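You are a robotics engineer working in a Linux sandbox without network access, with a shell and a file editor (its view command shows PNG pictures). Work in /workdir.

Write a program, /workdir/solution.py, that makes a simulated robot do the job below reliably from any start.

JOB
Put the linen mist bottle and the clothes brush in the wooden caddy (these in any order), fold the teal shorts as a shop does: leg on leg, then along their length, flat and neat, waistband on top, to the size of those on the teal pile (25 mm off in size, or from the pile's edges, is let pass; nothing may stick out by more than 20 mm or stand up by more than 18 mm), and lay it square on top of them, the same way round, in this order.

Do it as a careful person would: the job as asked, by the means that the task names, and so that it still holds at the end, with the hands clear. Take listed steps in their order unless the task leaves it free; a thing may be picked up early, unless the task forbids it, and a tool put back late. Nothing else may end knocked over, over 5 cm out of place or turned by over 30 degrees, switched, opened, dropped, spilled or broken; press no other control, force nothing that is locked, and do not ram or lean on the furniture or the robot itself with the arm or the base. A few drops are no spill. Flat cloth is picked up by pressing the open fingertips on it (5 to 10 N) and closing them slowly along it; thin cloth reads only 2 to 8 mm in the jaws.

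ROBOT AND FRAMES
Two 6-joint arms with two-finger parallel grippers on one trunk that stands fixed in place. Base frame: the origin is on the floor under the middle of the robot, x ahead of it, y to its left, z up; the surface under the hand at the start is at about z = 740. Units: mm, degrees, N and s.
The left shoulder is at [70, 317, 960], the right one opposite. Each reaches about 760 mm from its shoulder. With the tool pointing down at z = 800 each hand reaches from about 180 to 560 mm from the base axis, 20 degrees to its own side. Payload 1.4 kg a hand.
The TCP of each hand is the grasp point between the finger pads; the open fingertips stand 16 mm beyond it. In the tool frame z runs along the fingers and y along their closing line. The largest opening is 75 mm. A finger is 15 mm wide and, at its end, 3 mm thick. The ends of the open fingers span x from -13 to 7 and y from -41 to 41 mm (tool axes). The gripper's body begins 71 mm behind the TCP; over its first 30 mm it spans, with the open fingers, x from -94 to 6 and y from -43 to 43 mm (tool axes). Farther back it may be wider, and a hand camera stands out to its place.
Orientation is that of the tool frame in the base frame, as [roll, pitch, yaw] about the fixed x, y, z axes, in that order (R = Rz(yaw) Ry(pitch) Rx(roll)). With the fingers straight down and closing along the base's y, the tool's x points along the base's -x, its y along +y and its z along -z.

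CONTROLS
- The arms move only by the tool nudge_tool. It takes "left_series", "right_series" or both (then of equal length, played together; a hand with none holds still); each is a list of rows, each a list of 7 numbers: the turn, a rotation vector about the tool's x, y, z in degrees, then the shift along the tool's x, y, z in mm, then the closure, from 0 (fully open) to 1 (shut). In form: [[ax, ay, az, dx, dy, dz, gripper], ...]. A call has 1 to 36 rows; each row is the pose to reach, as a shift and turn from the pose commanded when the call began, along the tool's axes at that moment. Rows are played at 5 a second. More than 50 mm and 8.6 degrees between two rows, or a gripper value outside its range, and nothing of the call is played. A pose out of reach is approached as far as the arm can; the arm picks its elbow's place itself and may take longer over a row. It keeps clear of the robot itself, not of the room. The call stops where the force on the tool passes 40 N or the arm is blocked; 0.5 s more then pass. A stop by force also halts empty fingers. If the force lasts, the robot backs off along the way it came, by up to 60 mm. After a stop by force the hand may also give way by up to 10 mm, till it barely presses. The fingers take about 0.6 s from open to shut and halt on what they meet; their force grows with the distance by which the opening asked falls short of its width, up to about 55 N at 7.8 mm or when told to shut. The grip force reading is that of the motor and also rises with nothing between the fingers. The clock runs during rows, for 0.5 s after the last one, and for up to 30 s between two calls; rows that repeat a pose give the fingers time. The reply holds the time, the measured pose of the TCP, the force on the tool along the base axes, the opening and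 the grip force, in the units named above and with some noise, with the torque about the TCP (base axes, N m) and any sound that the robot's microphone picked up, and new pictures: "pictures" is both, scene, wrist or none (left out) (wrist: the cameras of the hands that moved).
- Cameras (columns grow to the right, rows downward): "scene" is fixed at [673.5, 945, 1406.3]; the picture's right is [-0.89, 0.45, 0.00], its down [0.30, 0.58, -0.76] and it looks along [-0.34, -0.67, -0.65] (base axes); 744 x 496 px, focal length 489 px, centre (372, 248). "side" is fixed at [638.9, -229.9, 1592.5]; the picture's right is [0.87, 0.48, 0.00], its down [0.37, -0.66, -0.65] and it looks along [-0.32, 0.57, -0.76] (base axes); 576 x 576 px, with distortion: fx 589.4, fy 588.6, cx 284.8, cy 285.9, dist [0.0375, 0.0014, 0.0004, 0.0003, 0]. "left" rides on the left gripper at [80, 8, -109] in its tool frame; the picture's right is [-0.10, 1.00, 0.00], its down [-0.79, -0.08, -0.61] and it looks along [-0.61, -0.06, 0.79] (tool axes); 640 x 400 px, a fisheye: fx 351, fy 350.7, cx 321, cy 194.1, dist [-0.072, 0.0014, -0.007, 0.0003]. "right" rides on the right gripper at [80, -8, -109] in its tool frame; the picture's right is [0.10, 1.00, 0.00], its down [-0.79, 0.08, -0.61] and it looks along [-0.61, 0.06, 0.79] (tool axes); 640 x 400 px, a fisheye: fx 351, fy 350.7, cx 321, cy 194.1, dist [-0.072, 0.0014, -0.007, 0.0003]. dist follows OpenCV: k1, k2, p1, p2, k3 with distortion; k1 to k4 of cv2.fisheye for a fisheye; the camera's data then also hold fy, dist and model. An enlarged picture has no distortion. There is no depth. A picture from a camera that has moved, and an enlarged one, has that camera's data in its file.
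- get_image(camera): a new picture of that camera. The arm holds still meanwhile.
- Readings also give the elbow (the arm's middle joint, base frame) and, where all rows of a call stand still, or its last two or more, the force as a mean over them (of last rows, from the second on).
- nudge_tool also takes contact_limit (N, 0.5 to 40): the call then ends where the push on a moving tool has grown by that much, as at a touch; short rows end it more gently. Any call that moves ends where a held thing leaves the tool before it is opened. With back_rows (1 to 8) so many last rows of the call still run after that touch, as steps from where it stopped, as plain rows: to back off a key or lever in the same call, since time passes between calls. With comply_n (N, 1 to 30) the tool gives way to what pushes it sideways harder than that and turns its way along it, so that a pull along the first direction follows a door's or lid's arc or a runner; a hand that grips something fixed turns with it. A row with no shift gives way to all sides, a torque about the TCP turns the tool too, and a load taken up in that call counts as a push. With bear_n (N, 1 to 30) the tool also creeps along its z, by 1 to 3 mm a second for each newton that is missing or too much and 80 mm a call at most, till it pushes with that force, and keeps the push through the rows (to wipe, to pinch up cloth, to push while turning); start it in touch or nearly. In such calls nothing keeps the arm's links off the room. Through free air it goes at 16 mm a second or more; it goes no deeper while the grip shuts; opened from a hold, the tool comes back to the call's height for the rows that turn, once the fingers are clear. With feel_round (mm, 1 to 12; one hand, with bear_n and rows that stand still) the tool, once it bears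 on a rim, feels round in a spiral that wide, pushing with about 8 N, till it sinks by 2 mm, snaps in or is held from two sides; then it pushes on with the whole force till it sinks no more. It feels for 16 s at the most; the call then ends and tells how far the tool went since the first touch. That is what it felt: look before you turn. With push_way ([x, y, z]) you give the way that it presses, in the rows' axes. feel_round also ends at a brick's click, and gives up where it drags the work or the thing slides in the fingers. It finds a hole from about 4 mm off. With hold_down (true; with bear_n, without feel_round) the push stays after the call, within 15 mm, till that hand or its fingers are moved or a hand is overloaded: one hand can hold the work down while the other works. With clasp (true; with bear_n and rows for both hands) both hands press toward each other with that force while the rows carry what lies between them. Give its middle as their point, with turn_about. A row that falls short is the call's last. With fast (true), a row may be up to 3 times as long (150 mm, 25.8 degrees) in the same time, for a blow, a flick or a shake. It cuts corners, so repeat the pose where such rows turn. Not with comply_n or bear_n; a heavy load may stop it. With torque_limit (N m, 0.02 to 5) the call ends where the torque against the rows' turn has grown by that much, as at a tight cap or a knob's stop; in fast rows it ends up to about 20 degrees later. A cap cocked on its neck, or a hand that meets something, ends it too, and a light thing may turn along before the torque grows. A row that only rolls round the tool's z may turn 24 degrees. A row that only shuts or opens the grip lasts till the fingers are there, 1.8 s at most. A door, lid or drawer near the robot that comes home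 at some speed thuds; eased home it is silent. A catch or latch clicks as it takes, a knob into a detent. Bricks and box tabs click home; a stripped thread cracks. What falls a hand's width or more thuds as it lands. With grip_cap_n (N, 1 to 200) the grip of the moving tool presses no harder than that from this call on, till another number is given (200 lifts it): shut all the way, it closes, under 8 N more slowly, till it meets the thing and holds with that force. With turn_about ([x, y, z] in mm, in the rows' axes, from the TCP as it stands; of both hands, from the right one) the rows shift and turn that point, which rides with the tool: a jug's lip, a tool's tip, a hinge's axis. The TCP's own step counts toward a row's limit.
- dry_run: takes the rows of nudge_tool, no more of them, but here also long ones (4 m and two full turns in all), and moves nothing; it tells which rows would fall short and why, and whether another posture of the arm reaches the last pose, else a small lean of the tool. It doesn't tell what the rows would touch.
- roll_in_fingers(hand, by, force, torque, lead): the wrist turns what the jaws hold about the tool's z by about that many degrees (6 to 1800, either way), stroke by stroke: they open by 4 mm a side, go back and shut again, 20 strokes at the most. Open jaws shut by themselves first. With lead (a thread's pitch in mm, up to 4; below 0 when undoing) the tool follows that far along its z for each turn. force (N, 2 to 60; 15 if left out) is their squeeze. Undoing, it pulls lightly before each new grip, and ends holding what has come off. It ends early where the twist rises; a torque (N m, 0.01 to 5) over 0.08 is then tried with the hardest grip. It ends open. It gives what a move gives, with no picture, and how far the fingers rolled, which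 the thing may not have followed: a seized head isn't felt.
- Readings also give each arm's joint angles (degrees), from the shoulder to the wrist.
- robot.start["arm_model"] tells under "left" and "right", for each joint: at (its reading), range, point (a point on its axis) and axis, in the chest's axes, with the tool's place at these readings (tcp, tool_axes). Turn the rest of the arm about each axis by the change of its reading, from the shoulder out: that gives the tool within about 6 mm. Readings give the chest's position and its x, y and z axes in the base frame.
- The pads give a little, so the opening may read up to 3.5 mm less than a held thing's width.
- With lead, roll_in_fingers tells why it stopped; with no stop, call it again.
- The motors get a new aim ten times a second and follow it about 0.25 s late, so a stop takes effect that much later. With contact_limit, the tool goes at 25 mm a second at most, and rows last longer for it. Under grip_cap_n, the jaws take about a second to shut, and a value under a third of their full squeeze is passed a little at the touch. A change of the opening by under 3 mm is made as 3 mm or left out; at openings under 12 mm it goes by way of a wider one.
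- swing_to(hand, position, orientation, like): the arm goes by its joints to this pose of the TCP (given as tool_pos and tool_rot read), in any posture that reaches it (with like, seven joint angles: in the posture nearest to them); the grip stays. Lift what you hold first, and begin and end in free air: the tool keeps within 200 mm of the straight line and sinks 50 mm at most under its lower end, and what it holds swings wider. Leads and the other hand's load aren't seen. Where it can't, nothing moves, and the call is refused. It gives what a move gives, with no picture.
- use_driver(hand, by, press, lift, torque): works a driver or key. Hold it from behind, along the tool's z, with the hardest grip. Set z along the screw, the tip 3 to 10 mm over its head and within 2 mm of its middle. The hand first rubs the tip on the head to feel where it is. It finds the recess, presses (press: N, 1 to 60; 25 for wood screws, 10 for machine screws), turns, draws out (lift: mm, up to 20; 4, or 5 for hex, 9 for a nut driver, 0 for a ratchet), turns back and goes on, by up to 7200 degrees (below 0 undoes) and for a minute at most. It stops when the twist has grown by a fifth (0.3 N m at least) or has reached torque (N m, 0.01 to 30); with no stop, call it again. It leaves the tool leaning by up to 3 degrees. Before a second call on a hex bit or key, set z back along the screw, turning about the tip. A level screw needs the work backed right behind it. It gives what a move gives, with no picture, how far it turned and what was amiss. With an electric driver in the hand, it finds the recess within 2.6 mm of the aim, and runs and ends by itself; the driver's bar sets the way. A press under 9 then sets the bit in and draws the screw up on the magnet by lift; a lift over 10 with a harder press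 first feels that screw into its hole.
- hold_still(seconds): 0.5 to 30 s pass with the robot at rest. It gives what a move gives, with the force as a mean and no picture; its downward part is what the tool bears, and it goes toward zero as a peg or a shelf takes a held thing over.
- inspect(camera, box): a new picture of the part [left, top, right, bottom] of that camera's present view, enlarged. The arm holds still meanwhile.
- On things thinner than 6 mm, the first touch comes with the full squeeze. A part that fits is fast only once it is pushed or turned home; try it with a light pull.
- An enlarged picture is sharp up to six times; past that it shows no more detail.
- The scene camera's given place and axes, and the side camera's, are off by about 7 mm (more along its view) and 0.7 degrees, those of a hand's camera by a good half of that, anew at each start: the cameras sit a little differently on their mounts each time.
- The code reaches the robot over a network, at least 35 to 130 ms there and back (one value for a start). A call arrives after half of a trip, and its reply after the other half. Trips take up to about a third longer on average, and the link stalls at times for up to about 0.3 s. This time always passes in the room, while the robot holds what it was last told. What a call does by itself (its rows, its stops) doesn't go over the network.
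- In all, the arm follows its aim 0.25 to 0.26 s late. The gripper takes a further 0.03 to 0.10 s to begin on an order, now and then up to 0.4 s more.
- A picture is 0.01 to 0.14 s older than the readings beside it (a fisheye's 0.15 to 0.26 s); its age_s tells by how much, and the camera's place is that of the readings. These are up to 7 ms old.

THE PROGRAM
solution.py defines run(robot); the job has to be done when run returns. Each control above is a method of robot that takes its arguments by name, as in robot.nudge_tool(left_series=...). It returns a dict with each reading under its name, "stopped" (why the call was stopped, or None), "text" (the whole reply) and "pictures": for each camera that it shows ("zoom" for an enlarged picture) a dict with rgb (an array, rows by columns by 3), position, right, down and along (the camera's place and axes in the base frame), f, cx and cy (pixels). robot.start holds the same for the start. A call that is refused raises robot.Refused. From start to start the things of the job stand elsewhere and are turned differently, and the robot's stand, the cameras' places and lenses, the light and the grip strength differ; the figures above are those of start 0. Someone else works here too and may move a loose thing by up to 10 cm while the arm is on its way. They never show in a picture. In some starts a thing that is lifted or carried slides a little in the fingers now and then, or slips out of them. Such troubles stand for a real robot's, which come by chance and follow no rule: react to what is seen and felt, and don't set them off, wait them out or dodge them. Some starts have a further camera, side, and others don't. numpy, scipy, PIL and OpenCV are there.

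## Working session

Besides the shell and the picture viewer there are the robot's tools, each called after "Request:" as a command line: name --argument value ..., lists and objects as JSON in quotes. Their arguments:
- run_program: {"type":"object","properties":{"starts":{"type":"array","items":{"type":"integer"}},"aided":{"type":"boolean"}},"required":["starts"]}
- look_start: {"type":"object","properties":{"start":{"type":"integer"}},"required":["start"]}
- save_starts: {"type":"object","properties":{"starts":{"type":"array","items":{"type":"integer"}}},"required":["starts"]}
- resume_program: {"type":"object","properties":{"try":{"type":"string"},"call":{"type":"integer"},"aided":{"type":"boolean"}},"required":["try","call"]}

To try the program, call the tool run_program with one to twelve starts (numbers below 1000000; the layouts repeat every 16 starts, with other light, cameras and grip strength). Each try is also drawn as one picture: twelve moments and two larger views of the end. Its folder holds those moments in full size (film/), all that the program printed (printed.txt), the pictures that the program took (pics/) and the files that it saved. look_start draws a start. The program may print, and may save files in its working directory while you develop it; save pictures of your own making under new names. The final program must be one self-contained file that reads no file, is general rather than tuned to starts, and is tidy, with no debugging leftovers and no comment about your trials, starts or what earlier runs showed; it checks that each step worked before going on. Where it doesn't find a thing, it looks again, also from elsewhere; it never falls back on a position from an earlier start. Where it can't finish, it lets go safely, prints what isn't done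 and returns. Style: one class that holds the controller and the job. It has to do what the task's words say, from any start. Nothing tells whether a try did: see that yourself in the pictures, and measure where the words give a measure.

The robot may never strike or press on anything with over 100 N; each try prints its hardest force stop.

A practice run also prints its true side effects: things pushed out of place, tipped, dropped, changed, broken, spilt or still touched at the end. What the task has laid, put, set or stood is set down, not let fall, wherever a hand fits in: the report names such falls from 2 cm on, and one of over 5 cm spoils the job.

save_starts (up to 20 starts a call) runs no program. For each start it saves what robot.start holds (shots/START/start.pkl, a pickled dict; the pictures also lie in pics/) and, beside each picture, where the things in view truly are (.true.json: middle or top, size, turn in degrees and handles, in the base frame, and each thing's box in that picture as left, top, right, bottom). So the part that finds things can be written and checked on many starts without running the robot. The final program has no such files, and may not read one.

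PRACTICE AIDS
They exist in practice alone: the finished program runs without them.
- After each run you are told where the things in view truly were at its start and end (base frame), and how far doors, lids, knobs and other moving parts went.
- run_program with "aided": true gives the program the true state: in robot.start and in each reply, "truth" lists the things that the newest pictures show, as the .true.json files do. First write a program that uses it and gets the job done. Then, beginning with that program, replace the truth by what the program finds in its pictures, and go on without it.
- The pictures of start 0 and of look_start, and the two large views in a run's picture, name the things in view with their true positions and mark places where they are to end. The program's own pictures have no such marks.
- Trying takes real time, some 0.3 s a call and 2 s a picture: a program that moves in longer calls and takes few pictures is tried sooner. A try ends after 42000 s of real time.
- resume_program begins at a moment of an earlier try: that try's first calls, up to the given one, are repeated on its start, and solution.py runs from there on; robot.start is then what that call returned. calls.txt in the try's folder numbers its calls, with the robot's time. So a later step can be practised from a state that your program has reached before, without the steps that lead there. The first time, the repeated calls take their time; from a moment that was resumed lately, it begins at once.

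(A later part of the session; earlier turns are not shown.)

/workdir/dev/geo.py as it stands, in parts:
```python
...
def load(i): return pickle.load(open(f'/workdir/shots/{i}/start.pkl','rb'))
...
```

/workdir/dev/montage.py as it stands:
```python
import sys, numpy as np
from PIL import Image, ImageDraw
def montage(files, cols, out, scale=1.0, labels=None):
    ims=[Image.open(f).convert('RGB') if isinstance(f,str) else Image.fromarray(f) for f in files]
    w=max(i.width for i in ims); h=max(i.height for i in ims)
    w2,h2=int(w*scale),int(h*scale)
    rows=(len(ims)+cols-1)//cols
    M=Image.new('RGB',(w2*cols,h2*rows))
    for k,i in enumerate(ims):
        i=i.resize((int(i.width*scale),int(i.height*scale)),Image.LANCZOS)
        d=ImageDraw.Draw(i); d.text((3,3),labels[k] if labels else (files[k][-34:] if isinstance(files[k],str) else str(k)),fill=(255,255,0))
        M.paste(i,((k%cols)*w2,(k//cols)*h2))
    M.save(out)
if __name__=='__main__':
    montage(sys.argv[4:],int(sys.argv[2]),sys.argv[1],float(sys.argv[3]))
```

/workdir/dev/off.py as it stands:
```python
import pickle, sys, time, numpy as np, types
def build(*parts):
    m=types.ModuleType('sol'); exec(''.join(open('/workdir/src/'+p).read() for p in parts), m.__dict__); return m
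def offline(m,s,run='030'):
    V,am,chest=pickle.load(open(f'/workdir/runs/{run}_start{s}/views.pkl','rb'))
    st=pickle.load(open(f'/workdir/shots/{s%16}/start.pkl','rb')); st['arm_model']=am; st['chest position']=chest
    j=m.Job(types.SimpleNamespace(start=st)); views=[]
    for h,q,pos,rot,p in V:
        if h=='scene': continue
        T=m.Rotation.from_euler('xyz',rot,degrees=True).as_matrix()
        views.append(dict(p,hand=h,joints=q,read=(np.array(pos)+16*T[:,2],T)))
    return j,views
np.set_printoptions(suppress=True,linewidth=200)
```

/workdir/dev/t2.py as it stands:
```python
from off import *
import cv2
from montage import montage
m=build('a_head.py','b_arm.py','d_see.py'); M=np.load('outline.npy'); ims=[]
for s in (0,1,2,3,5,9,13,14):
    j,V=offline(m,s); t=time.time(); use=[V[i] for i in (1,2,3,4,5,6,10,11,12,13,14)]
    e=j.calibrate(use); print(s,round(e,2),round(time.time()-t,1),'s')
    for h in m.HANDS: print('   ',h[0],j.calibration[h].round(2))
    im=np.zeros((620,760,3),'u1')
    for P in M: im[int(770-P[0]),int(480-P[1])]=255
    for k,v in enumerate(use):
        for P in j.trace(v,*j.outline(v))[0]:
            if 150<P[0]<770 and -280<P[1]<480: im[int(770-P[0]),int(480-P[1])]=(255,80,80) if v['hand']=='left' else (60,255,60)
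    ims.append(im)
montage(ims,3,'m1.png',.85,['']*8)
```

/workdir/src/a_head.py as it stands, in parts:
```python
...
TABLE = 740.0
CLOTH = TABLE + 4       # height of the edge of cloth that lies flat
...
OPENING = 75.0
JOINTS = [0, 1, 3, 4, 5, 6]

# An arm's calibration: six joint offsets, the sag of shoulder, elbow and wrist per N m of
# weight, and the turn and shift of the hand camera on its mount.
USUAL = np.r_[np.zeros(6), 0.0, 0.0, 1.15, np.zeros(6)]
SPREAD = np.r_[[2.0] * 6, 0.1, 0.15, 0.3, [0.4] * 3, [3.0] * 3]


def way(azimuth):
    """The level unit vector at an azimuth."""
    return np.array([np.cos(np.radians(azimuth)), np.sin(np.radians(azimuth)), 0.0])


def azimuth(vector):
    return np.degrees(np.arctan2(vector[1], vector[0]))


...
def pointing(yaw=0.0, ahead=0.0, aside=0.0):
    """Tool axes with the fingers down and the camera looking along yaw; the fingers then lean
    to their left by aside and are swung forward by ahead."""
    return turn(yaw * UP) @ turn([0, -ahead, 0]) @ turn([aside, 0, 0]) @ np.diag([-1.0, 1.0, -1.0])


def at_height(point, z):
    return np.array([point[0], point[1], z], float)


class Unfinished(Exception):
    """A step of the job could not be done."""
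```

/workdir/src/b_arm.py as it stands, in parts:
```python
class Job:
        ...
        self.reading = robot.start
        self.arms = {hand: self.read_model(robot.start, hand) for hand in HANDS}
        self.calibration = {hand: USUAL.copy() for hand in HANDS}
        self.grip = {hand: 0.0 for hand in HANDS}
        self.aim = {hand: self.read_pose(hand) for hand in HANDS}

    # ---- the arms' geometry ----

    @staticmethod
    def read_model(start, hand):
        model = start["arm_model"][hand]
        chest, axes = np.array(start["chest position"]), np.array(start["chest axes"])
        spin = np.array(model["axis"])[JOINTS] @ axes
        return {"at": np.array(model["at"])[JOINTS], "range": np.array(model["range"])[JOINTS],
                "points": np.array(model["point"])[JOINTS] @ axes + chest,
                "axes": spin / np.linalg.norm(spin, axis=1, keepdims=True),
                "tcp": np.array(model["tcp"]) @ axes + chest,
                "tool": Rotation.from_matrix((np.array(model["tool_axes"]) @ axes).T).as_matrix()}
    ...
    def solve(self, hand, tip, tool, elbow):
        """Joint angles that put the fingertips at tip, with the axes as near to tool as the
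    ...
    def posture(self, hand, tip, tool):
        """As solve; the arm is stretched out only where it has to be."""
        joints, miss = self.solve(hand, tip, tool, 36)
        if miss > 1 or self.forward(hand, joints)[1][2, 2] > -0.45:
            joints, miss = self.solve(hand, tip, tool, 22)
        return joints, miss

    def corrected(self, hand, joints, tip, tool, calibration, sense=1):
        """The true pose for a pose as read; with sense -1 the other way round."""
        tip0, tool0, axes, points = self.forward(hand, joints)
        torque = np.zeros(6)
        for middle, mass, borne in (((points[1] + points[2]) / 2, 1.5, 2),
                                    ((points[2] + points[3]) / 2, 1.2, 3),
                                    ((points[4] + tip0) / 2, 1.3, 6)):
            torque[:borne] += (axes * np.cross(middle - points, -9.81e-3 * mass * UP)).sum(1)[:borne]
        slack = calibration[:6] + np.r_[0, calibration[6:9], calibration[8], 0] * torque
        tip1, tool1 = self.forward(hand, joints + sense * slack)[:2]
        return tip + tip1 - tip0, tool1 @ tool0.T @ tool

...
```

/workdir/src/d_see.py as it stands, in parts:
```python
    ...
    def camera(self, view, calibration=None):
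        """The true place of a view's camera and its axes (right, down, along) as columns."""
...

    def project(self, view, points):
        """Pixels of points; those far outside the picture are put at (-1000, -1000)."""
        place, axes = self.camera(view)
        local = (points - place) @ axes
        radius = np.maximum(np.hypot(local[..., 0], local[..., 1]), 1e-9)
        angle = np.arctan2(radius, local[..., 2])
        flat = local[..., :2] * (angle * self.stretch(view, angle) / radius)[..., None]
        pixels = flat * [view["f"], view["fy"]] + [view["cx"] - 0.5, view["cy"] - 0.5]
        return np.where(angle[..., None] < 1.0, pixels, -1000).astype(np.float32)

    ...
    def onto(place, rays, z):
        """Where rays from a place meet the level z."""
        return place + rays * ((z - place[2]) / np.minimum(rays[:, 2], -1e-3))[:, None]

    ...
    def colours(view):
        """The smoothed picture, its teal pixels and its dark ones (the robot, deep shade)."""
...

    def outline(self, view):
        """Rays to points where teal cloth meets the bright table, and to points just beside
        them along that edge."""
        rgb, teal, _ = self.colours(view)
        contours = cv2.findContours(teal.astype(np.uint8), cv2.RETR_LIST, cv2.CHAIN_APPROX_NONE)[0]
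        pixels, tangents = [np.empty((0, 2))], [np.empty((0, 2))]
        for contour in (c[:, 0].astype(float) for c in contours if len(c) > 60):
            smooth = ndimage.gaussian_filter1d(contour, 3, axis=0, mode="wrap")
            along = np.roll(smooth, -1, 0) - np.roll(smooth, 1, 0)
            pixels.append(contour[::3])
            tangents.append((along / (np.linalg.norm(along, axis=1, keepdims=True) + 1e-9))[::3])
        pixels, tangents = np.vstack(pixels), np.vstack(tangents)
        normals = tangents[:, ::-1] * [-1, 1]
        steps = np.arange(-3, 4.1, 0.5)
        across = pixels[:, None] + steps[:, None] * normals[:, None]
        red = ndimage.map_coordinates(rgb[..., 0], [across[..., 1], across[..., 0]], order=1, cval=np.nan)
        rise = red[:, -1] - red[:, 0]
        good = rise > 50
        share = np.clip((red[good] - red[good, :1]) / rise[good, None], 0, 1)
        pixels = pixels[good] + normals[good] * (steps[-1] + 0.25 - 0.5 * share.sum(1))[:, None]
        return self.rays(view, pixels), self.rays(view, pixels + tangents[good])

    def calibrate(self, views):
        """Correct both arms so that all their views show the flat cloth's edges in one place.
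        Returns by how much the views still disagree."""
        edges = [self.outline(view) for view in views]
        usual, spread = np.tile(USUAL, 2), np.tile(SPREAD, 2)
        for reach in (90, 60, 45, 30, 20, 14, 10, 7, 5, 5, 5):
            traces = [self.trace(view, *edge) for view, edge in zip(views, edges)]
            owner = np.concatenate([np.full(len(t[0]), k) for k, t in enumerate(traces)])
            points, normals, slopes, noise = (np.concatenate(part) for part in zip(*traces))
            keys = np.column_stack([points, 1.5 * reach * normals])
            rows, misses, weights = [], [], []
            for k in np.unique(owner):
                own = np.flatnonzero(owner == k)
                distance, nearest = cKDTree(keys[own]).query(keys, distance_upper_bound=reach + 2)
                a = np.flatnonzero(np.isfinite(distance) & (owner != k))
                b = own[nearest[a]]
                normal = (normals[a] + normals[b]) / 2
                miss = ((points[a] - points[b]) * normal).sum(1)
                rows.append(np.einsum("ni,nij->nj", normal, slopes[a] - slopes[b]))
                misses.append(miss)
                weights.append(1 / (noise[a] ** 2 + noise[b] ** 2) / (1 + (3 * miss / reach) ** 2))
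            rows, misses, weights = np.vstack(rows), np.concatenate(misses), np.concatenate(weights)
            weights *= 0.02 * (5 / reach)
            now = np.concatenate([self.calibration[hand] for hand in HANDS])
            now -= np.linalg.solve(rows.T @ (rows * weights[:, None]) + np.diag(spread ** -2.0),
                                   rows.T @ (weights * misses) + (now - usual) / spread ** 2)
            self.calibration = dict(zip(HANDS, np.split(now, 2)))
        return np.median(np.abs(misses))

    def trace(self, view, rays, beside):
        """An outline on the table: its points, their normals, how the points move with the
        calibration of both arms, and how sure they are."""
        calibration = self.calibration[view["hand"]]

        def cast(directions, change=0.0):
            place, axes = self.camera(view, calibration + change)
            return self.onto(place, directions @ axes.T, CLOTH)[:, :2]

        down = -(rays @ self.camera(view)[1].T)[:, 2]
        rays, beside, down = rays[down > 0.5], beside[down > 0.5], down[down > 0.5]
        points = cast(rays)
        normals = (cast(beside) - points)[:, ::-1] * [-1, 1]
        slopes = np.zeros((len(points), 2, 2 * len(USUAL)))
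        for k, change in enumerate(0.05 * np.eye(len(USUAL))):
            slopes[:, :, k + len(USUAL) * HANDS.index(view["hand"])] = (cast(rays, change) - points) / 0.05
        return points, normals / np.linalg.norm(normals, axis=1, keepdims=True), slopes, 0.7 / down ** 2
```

```bash
cd /workdir/src
python3 - <<'E'
s=open('a_head.py').read()
a=s.index("# An arm's calibration"); b=s.index("\n\ndef way")
s=s[:a]+'''# An arm's calibration: six joint offsets, the sag of shoulder, elbow and wrist per N m of
# weight, the turn and shift of the hand camera on its mount, and a shift of the whole arm.
USUAL = np.r_[np.zeros(6), 0.07, 0.0, 1.0, np.zeros(9)]
SPREAD = np.r_[0.7, 0.8, 1.4, 2.5, 1.8, 3.0, 0.05, 0.1, 0.3, [0.3] * 3, [4.0] * 3, [20.0] * 3]
'''+s[b:]
open('a_head.py','w').write(s)
s=open('b_arm.py').read()
s=s.replace("return tip + tip1 - tip0, tool1","return tip + tip1 - tip0 + sense * calibration[15:], tool1")
open('b_arm.py','w').write(s)
s=open('d_see.py').read()
s=s.replace('''    def project(self, view, points):
        """Pixels of points; those far outside the picture are put at (-1000, -1000)."""
        place, axes = self.camera(view)
''','''    def project(self, view, points, calibration=None):
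        """Pixels of points; those far outside the picture are put at (-1000, -1000)."""
        place, axes = self.camera(view, calibration)
''')
s=s.replace('''        usual, spread = np.tile(USUAL, 2), np.tile(SPREAD, 2)
''','''        checks = [self.hand_check([view for view in views if view["hand"] == hand]) for hand in HANDS]
''')
a=s.index("            rows, misses, weights = np.vstack(rows)"); b=s.index("    def trace(")
s=s[:a]+'''            rows, misses = np.vstack(rows), np.concatenate(misses)
            weights = np.concatenate(weights) * 0.1 / reach
            normal, pull = rows.T @ (rows * weights[:, None]), rows.T @ (weights * misses)
            for k, (hand, check) in enumerate(zip(HANDS, checks)):
                own = slice(k * len(USUAL), (k + 1) * len(USUAL))
                miss, slope = slopes_of(check, self.calibration[hand])
                normal[own, own] += slope.T @ slope
                pull[own] += slope.T @ miss
            for hand, step in zip(HANDS, np.split(np.linalg.solve(normal, pull), 2)):
                self.calibration[hand] = self.calibration[hand] - step
        return np.median(np.abs(misses))

    def hand_check(self, views):
        """A function that tells how far a calibration strays from what else is known: the usual
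        values, small errors in the middle of the arm's reach, and the fingertips as seen."""
        view, hand = views[0], views[0]["hand"]
        middle = at_height(self.arms[hand]["points"][0] + [340, 0, 0], TABLE + 210)
        joints = self.posture(hand, middle, pointing())[0]

        def fingertips(calibration):
            tip, tool = self.corrected(hand, view["joints"], *view["read"], calibration)
            return self.project(view, tip + np.array([[7, -39.2, 0], [7, 39.2, 0]]) @ tool.T, calibration)

        brightest, seen = np.max([v["rgb"][..., 1] for v in views], 0), []
        for left, top in fingertips(USUAL).astype(int) - 35:
            window = brightest[top:top + 70, left:left + 70]
            labels = ndimage.label(window < 0.4 * np.percentile(window, 90))[0]
            rows, columns = np.nonzero(labels == np.bincount(labels.ravel(), labels.ravel() > 0).argmax())
            seen.append([left + columns[rows < rows.min() + 3].mean(), top + rows.min() - 0.5])
        trust = 0.5 * (np.abs(fingertips(USUAL) - seen).max() < 33)
        return lambda calibration: np.r_[
            (calibration - USUAL) / SPREAD, trust * (fingertips(calibration) - seen).ravel(),
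            (self.corrected(hand, joints, middle, pointing(), calibration)[0] - middle) / 3]

    def trace(self, view, rays, beside):
        """An outline on the table: its points, their normals, how the points move with the
        calibration of both arms, and how unsure they are."""
        def cast(directions, calibration):
            place, axes = self.camera(view, calibration)
            return self.onto(place, directions @ axes.T, CLOTH)[:, :2]

        calibration = self.calibration[view["hand"]]
        down = -(rays @ self.camera(view)[1].T)[:, 2]
        rays, beside, down = rays[down > 0.5], beside[down > 0.5], down[down > 0.5]
        points, slope = slopes_of(lambda changed: cast(rays, changed), calibration)
        normals = (cast(beside, calibration) - points)[:, ::-1] * [-1, 1]
        slopes = np.concatenate([slope * (hand == view["hand"]) for hand in HANDS], -1)
        return points, normals / np.linalg.norm(normals, axis=1, keepdims=True), slopes, 0.7 / down ** 2

'''
open('d_see.py','w').write(s)
s=open('a_head.py').read()
s=s.replace('''class Unfinished''','''def slopes_of(function, values):
    """A function's result and its slopes by each of the values."""
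    result = function(values)
    return result, np.stack([(function(values + step) - result) / 0.05
                             for step in 0.05 * np.eye(len(values))], -1)


class Unfinished''')
open('a_head.py','w').write(s)
E
cd ../dev; sed -i "s/M=np.load('outline.npy')/M=np.load('ref.npy')[:,:2]/; s/j.calibration\[h\].round(2))/j.calibration[h].round(1))/" t2.py; python3 t2.py
python3 - <<'E'
from off import *
from montage import montage
m=build('a_head.py','b_arm.py','d_see.py'); ims=[]
for s in (0,1,2,3,5,9,13,14):
    j,V=offline(m,s)
    for i in (1,8): ims.append(V[i]['rgb'][::-1,::-1].copy()[60:,60:580])
montage(ims,4,'m2.png',.95,['']*16)
E
```

```text
0 0.64 1.7 s
    l [-0.4 -0.4  0.8 -0.4 -2.6 -1.9  0.  -0.1  0.7 -0.  -0.1 -0.1 -0.4  3.2  1.5  1.6  2.8  3.3]
    r [ 0.4  0.4  1.8 -0.3  1.7  5.   0.   0.   0.9 -0.1  0.2 -0.   5.9  1.2 -0.3  5.6  0.7 14. ]
1 0.79 1.6 s
    l [ 0.9 -1.   0.7  1.4  1.5 -1.1  0.1  0.   1.1 -0.2  0.2  0.   0.9  2.4 -4.5  8.1 -1.3  1.7]
    r [-0.1 -0.4  0.5 -2.7 -0.9 -0.1  0.1  0.   1.1 -0.1 -0.2  0.   6.   0.8 -2.3 -8.2 -1.6  6.4]
2 0.9 1.6 s
    l [ 0.7 -0.6  1.4  4.7  1.3 -0.1  0.1 -0.   1.1 -0.1 -0.1 -0.  -0.6  1.3 -2.5 25.2 -2.7  3.4]
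    r [  0.1  -0.4   0.9  -3.9  -0.3   0.1  -0.    0.    0.9  -0.1  -0.2   0.    1.7  -4.6  -3.  -12.    0.8   2.1]
3 0.88 1.7 s
    l [  0.4   0.5   0.1  -2.   -0.5   0.9   0.   -0.2   0.8   0.1   0.2   0.    1.8  -2.3   2.9 -13.    4.    5.2]
    r [ 0.2 -0.1  1.4  1.8 -1.1  0.9  0.1  0.   1.  -0.2 -0.   0.   6.   0.2 -6.4 14.6 -4.5  8.4]
5 0.78 1.7 s
    l [ 0.4 -0.7 -0.3  1.2 -1.  -3.   0.1 -0.1  1.2  0.2  0.1 -0.1  9.1  1.7 -6.   2.   1.3 -1.9]
    r [ 0.1 -0.4 -0.2  0.1 -0.3  0.2  0.1  0.   1.7 -0.4 -0.   0.   5.3 -2.6 -1.6  0.8  0.7  0.8]
9 0.74 1.7 s
    l [ -0.3  -0.3   0.7  -3.2  -2.6   1.5   0.   -0.1   0.7  -0.2   0.2   0.   -1.6  -1.8   4.4 -11.5   7.6   6.8]
    r [ 0.5 -0.5  2.1  1.8  1.7  1.8  0.   0.   0.9 -0.2 -0.1  0.1  7.1 -2.4 -0.8 16.3  0.9  9.2]
13 0.88 1.6 s
    l [ 0.2  0.2  0.7  0.4  0.3 -0.1  0.  -0.   0.8 -0.   0.5 -0.  -9.2  2.4  3.7  3.1 -0.5  6.6]
    r [ -0.3  -0.4  -0.3  -2.6  -2.1  -4.    0.1  -0.    1.3  -0.5   0.3  -0.1   5.1   1.9  -3.4 -11.9  -1.    5.1]
14 0.65 2.9 s
    l [ 0.8 -0.5  1.3  3.9  1.1  2.8  0.1 -0.1  0.9 -0.4  0.1 -0.1 -2.6  2.4  1.2 19.6  3.2  2. ]
    r [ 0.1 -0.1  0.3 -1.1 -1.  -6.   0.1  0.   1.4 -0.4  0.3 -0.   8.5 -2.3 -2.9 -1.9  0.7  7.6]
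```

View /workdir/dev/m2.png

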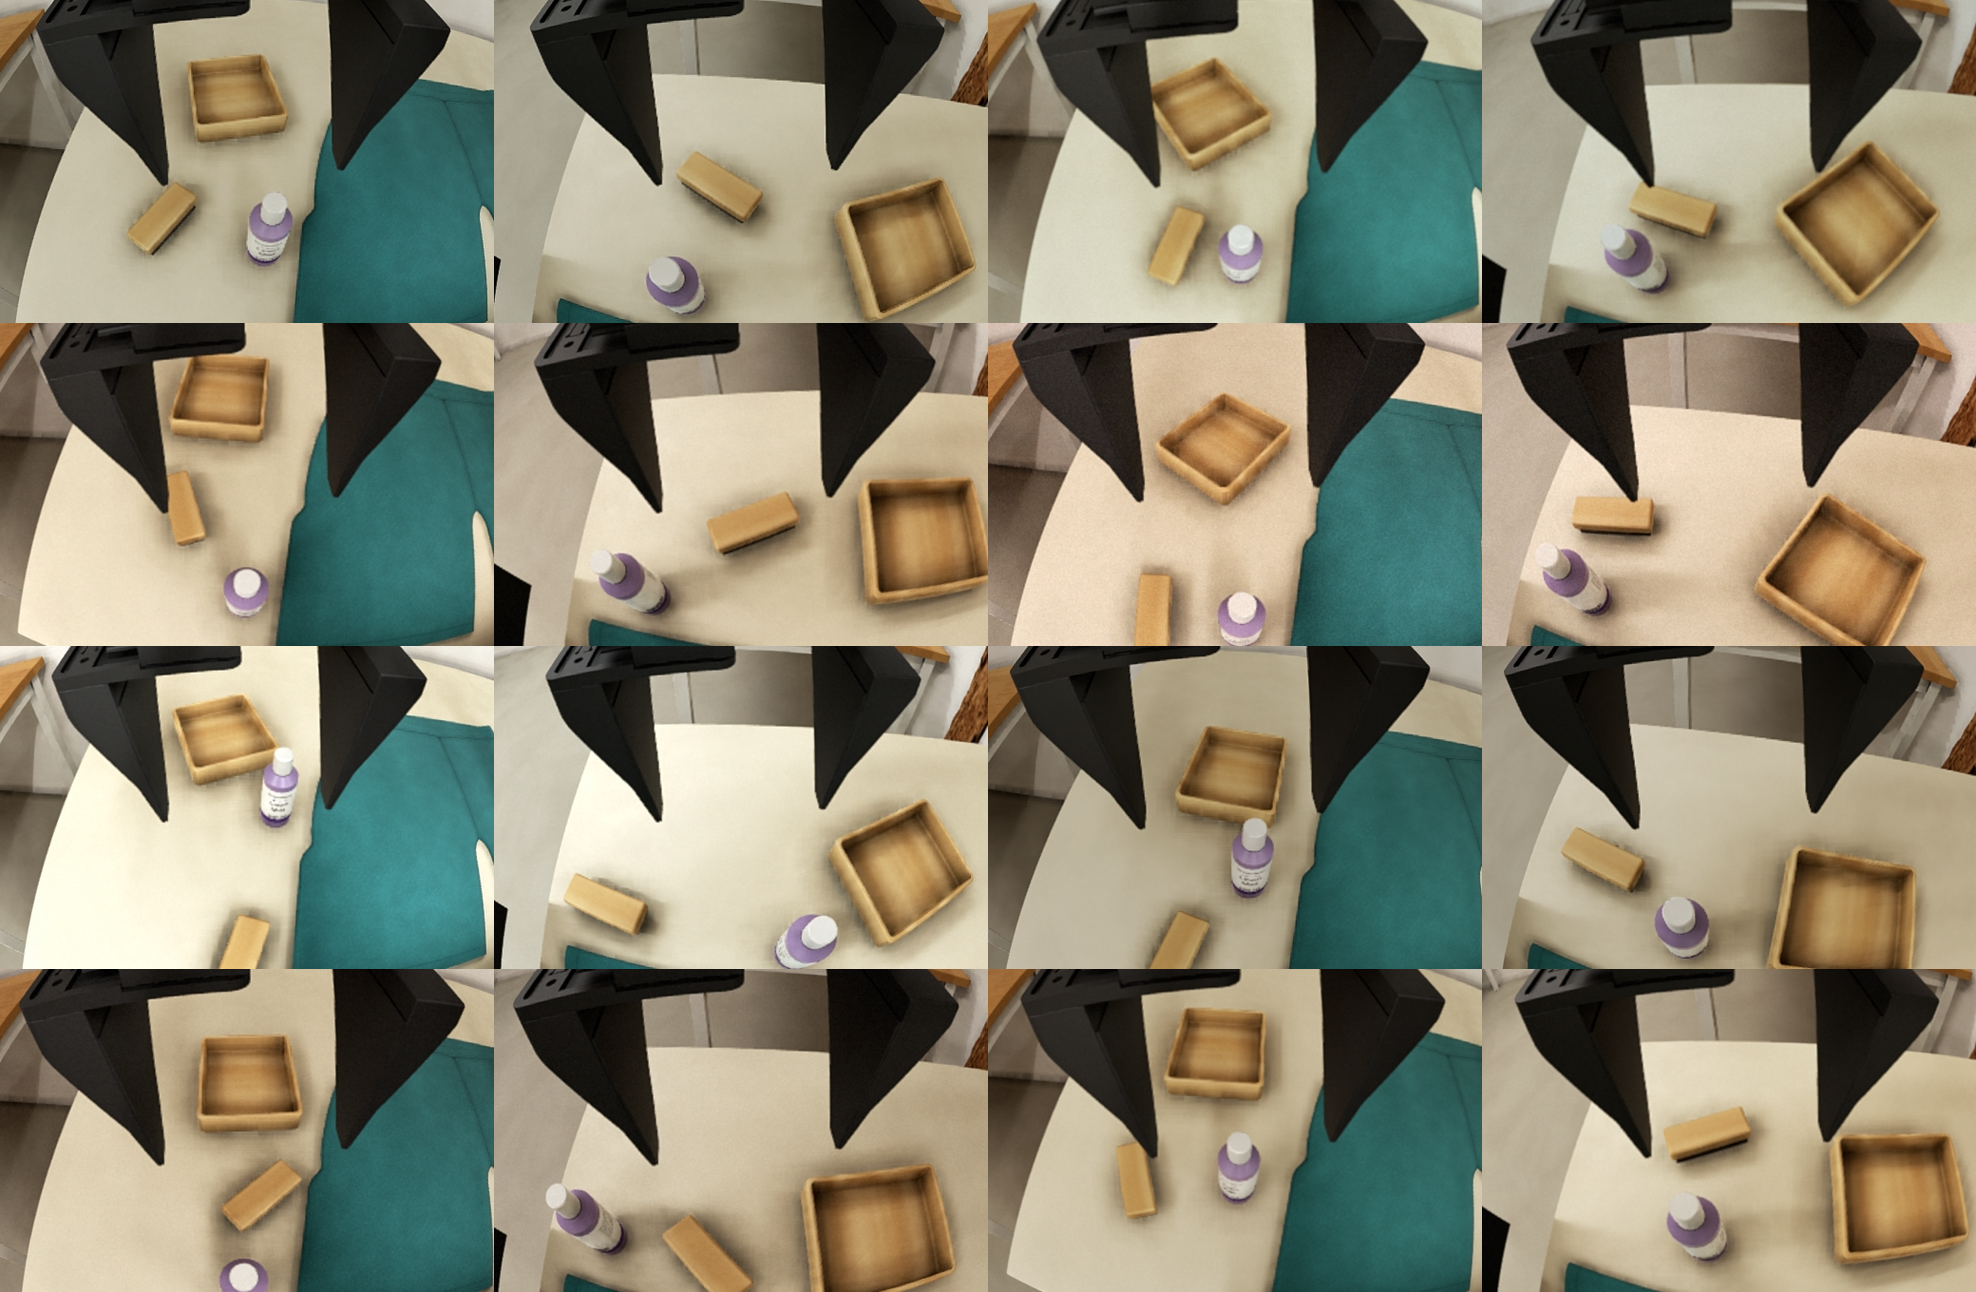

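```bash
cd /workdir/src; python3 - <<'E'
s=open('d_see.py').read()
a=s.index("    @staticmethod\n    def colours"); b=s.index("    def outline(")
s=s[:a]+'''    def colours(self, view):
        """The smoothed picture, and masks of teal cloth, wood, the purple bottle and what may hide them."""
        if "colours" not in view:
            rgb = cv2.GaussianBlur(view["rgb"].astype(np.float32), (0, 0), 0.8)
            red, green, blue = np.moveaxis(rgb, -1, 0)
            teal = ndimage.binary_opening((np.minimum(green, 1.2 * blue) - red) / (green + red + 20) > 0.15)
            dark = ~teal & (rgb.max(-1) < 85)
            pixels = self.project(view, at_level(GRID[20:-20:8, 20:-20:8], TABLE))
            bare = cv2.remap((~teal & ~dark).astype(np.uint8), pixels, None, cv2.INTER_NEAREST) > 0
            table = np.median(cv2.remap(rgb, pixels, None, cv2.INTER_NEAREST)[bare], 0) if bare.any() else 200
            red, green, blue = np.moveaxis(np.log((rgb + 5) / (table + 5)), -1, 0)
            wood = ndimage.binary_opening((red - blue > 0.3) & (rgb[..., 0] > 50))
            purple = ndimage.binary_opening((blue - green > 0.3) & (red - green > 0.03) & (rgb[..., 2] > 60))
            bottle = np.zeros(purple.shape, np.uint8)
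            if purple.any():
                cv2.fillConvexPoly(bottle, cv2.convexHull(cv2.findNonZero(purple.astype(np.uint8))), 1)
            white = ~teal & (blue - red > 0.1)
            hidden = ndimage.binary_dilation(ndimage.binary_opening(dark & ~wood & (bottle == 0), iterations=3),
                                             iterations=3)
            view["colours"] = {"rgb": rgb, "teal": (teal, hidden | white | (bottle > 0)),
                               "wood": (wood, hidden | white | (bottle > 0)), "bottle": (bottle > 0, hidden)}
        return view["colours"]

'''+s[b:]
s=s.replace("rgb, teal, _ = self.colours(view)","rgb, teal = self.colours(view)[\"rgb\"], self.colours(view)[\"teal\"][0]")
open('d_see.py','w').write(s)
s=open('a_head.py').read()
s=s.replace('''def at_height(point, z):
    return np.array([point[0], point[1], z], float)
''','''def at_level(points, z):
    """The points, or the point, at the height z."""
    flat = np.asarray(points, float)[..., :2]
    return np.concatenate([flat, np.full_like(flat[..., :1], z)], -1)
''')
s=s.replace("JOINTS = [0, 1, 3, 4, 5, 6]\n","""JOINTS = [0, 1, 3, 4, 5, 6]
CELL = 2.0              # the table top is mapped in cells of this size
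GRID = np.moveaxis(np.mgrid[180:840:CELL, -700:700:CELL], 0, -1)
""")
open('a_head.py','w').write(s)
E
sed -i 's/at_height/at_level/' d_see.py
cat > e_find.py <<'E'
    # ---- finding things ----

    def patches(self, views, kind, heights):
        """The places on the table that show this kind of thing at all these heights, as one
        array of points for each connected patch, the largest first."""
        shown, seen = np.zeros((2, *GRID.shape[:2]))
        for view in views:
            mask, hidden = self.colours(view)[kind]
            place = self.camera(view)[0]
            layers = np.dstack([mask, ~hidden | mask]).astype(np.float32)
            hit, known = np.moveaxis(np.min(
                [cv2.remap(layers, self.project(view, at_level(GRID, z)), None, cv2.INTER_LINEAR)
                 for z in heights], 0), -1, 0)
            weight = (1 + ((GRID - place[:2]) ** 2).sum(-1) / (place[2] - TABLE) ** 2) ** -3.0
            shown += weight * hit
            seen += weight * known
        labels, count = ndimage.label(ndimage.binary_opening((shown > 0.55 * seen) & (seen > 0.004)))
        return sorted((at_level(GRID[labels == k + 1], 0) for k in range(count)), key=len, reverse=True)

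    @staticmethod
    def rectangle(points):
        """Middle, heading of the long side, length and width of the least rectangle round points."""
        middle, (length, width), heading = cv2.minAreaRect(points[:, :2].astype(np.float32))
        if length < width:
            length, width, heading = width, length, heading + 90
        return at_level(middle, 0), (heading + 90) % 180 - 90, length + CELL / 2, width + CELL / 2

    def find_wooden(self, views, size, heights):
        """Middle and heading of the wooden thing of this length and width, or None."""
        for points in self.patches(views, "wood", heights):
            middle, heading, *found = self.rectangle(points)
            if np.abs(np.subtract(found, size)).max() < 7 + 0.04 * size[0]:
                return middle, heading
        return None

    def find_brush(self, views, floor=TABLE):
        return self.find_wooden(views, BRUSH[:2], (floor + BRUSH[2] - 10, floor + BRUSH[2] - 2))

    def find_caddy(self, views):
        return self.find_wooden(views, CADDY[:2], (TABLE + 4, TABLE + CADDY[2] - 2))

    def find_bottle(self, views, floor=TABLE):
        """The middle of the standing bottle, or None."""
        for points in self.patches(views, "bottle", (floor + 8, floor + SHOULDER))[:1]:
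            middle, _, length, width = self.rectangle(points)
            if 0.6 * BOTTLE < width and length < 1.4 * BOTTLE:
                return points.mean(0)
        return None

    def find_open_shorts(self, views):
        """The shorts as they lie open: heading from hem to waist, and on their centre line the
        places of the hem, the crotch and the waist's edge; also their area. Or None."""
        for points in self.patches(views, "teal", (CLOTH,))[:1]:
            cells = np.round((points[:, :2] - GRID[0, 0]) / CELL).astype(np.int32)
            cloth, hull = np.zeros((2, *GRID.shape[:2]), np.uint8)
            cloth[tuple(cells.T)] = 1
            cv2.fillConvexPoly(hull, cv2.convexHull(cells[:, ::-1].copy()), 1)
            labels, count = ndimage.label(ndimage.binary_opening(hull > cloth, iterations=5))
            if count == 0:
                return None
            gap = at_level(GRID[labels == np.bincount(labels.ravel())[1:].argmax() + 1], 0)
            heading = azimuth(points.mean(0) - gap.mean(0))
            for _ in range(3):
                along, across = (points - gap.mean(0)) @ way(heading), (points - gap.mean(0)) @ way(heading + 90)
                hems = [np.percentile(along[np.abs(across - side * 160) < 90], 0.5) for side in (1, -1)]
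                heading -= np.degrees((hems[0] - hems[1]) / 320)
            line = along[np.abs(across) < 4]
            ends = np.mean(hems) - CELL, line.min(), line.max()
            if 80 < ends[1] - ends[0] < 0.7 * (ends[2] - ends[0]):
                return heading, *(gap.mean(0) + end * way(heading) for end in ends), len(points) * CELL ** 2
        return None

    def find_pile(self, views, shorts):
        """The pile beside the shorts: its corner where both folds meet, its heading from the fold
        to the waistband, its length and its width. Or None."""
        for points in self.patches(views, "teal", (TABLE + 8, TABLE + 26))[:3]:
            middle, heading, width, length = self.rectangle(points)
            if np.linalg.norm(middle - shorts) < 200 or not 200 < length < width < 400:
                continue
            heading += 90 * np.sign((middle - points.mean(0)) @ way(heading + 90))
            for _ in range(3):
                along, across = points @ way(heading), points @ way(heading + 90)
                left = [np.percentile(across[np.abs(along - along.min() - length * share) < 30], 99)
                        for share in (0.25, 0.75)]
                heading += np.degrees((left[1] - left[0]) / (length / 2))
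            near = np.percentile(along, 1) - 0.01 * length
            corner = near * way(heading) + (np.mean(left) + 0.01 * width) * way(heading + 90)
            return corner, (heading + 180) % 360 - 180, along.max() - near, np.ptp(across)
        return None

E
python3 - <<'E'
s=open('/workdir/src/a_head.py').read()
s=s.replace("# An arm's calibration","""BOTTLE, SHOULDER = 40.0, 82.0       # the bottle's diameter and the height of its shoulder
BRUSH = (90.0, 36.0, 28.0)
CADDY = (150.0, 130.0, 35.0)
CADDY_FLOOR = TABLE + 6

# An arm's calibration""")
open('/workdir/src/a_head.py','w').write(s)
E
cd ../dev; cat > t6.py <<'E'
from off import *
import json
from montage import montage
m=build('a_head.py','b_arm.py','d_see.py','e_find.py'); ims=[]
PILE={0:(556,-411,-10),1:(463,-418,10),2:(405,-412,6),3:(581,-428,7),4:(560,-382,14),5:(497,-414,-9),9:(457,-409,12),13:(528,-407,4),14:(564,-398,-18)}
r=lambda x: None if x is None else np.round(np.hstack(x),1)
for s in (0,1,2,3,5,9,13,14):
    j,V=offline(m,s); use=[V[i] for i in (1,2,3,4,5,6,10,11,12,13,14)]; j.calibrate(use)
    T={t['name']:t for t in json.load(open(f'/workdir/shots/{s}/pics/000_scene.true.json'))['things'] if 'centre' in t}
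    t=time.time(); sh=j.find_open_shorts(use); print(s,'shorts',round(sh[0],1),[x[:2].round() for x in sh[1:4]],sh[4],round(time.time()-t,1))
    c=PILE[s]; C=np.array([c[0],c[1],0])-139*m.way(c[2])+158.5*m.way(c[2]+90); o=''
    for ix in ((0,),(9,),(15,),(0,9,15)):
        p=j.find_pile([V[i] for i in ix],sh[2]); o+=str(None if p is None else r([(p[0]-C)[:2].round(),p[1]-c[2],round(p[2]),round(p[3])]))
    print('   pile',o)
    for name,f in (('linen mist bottle',j.find_bottle),('clothes brush',j.find_brush),('wooden caddy',j.find_caddy)):
        o=''; tt=T[name]
        for ix in ((1,),(7,),(8,),(1,2,7,8)):
            p=f([V[i] for i in ix])
            o+=' '+str(None if p is None else r((p-tt['centre'])[:2]) if 'bottle' in name else r([(p[0]-tt['centre'])[:2],(p[1]-tt['yaw']-90*('caddy' in name)+90)%180-90]))
        print('  ',name[-6:],o)
    for i in (1,8):
        c=j.colours(V[i]); im=V[i]['rgb']//2; im[c['wood'][1]]=(0,0,120); im[c['wood'][0]]=(255,150,0); im[c['teal'][0]]=(0,200,150); im[c['bottle'][0]]=(255,0,255); ims.append(im[::-1,::-1].copy())
montage(ims,4,'m2.png',.6,['']*16)
E
python3 t6.py
```

```text
0 shorts -0.0 [array([216., 101.]), array([404., 101.]), array([690., 101.])] 250620.0 0.3
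   pile [-60. -55.  17. 313. 270.][ -7.   -8.    1.2 273.  299. ][ 27.    9.  -23.7 297.  323. ][ -6.   -7.    0.9 271.  311. ]
   bottle  [-1.8  0.3] None None [-2.6  1.9]
    brush  [-1.1 -1.9  0. ] [ 0.7 -3.5 -2.7] [ 1.  -4.  -2.7] [ 0.3 -3.7 -1.2]Traceback (most recent call last):
  File "/workdir/dev/t6.py", line 16, in <module>
    o=''; tt=T[name]
             ~^^^^^^
KeyError: 'wooden caddy'
```

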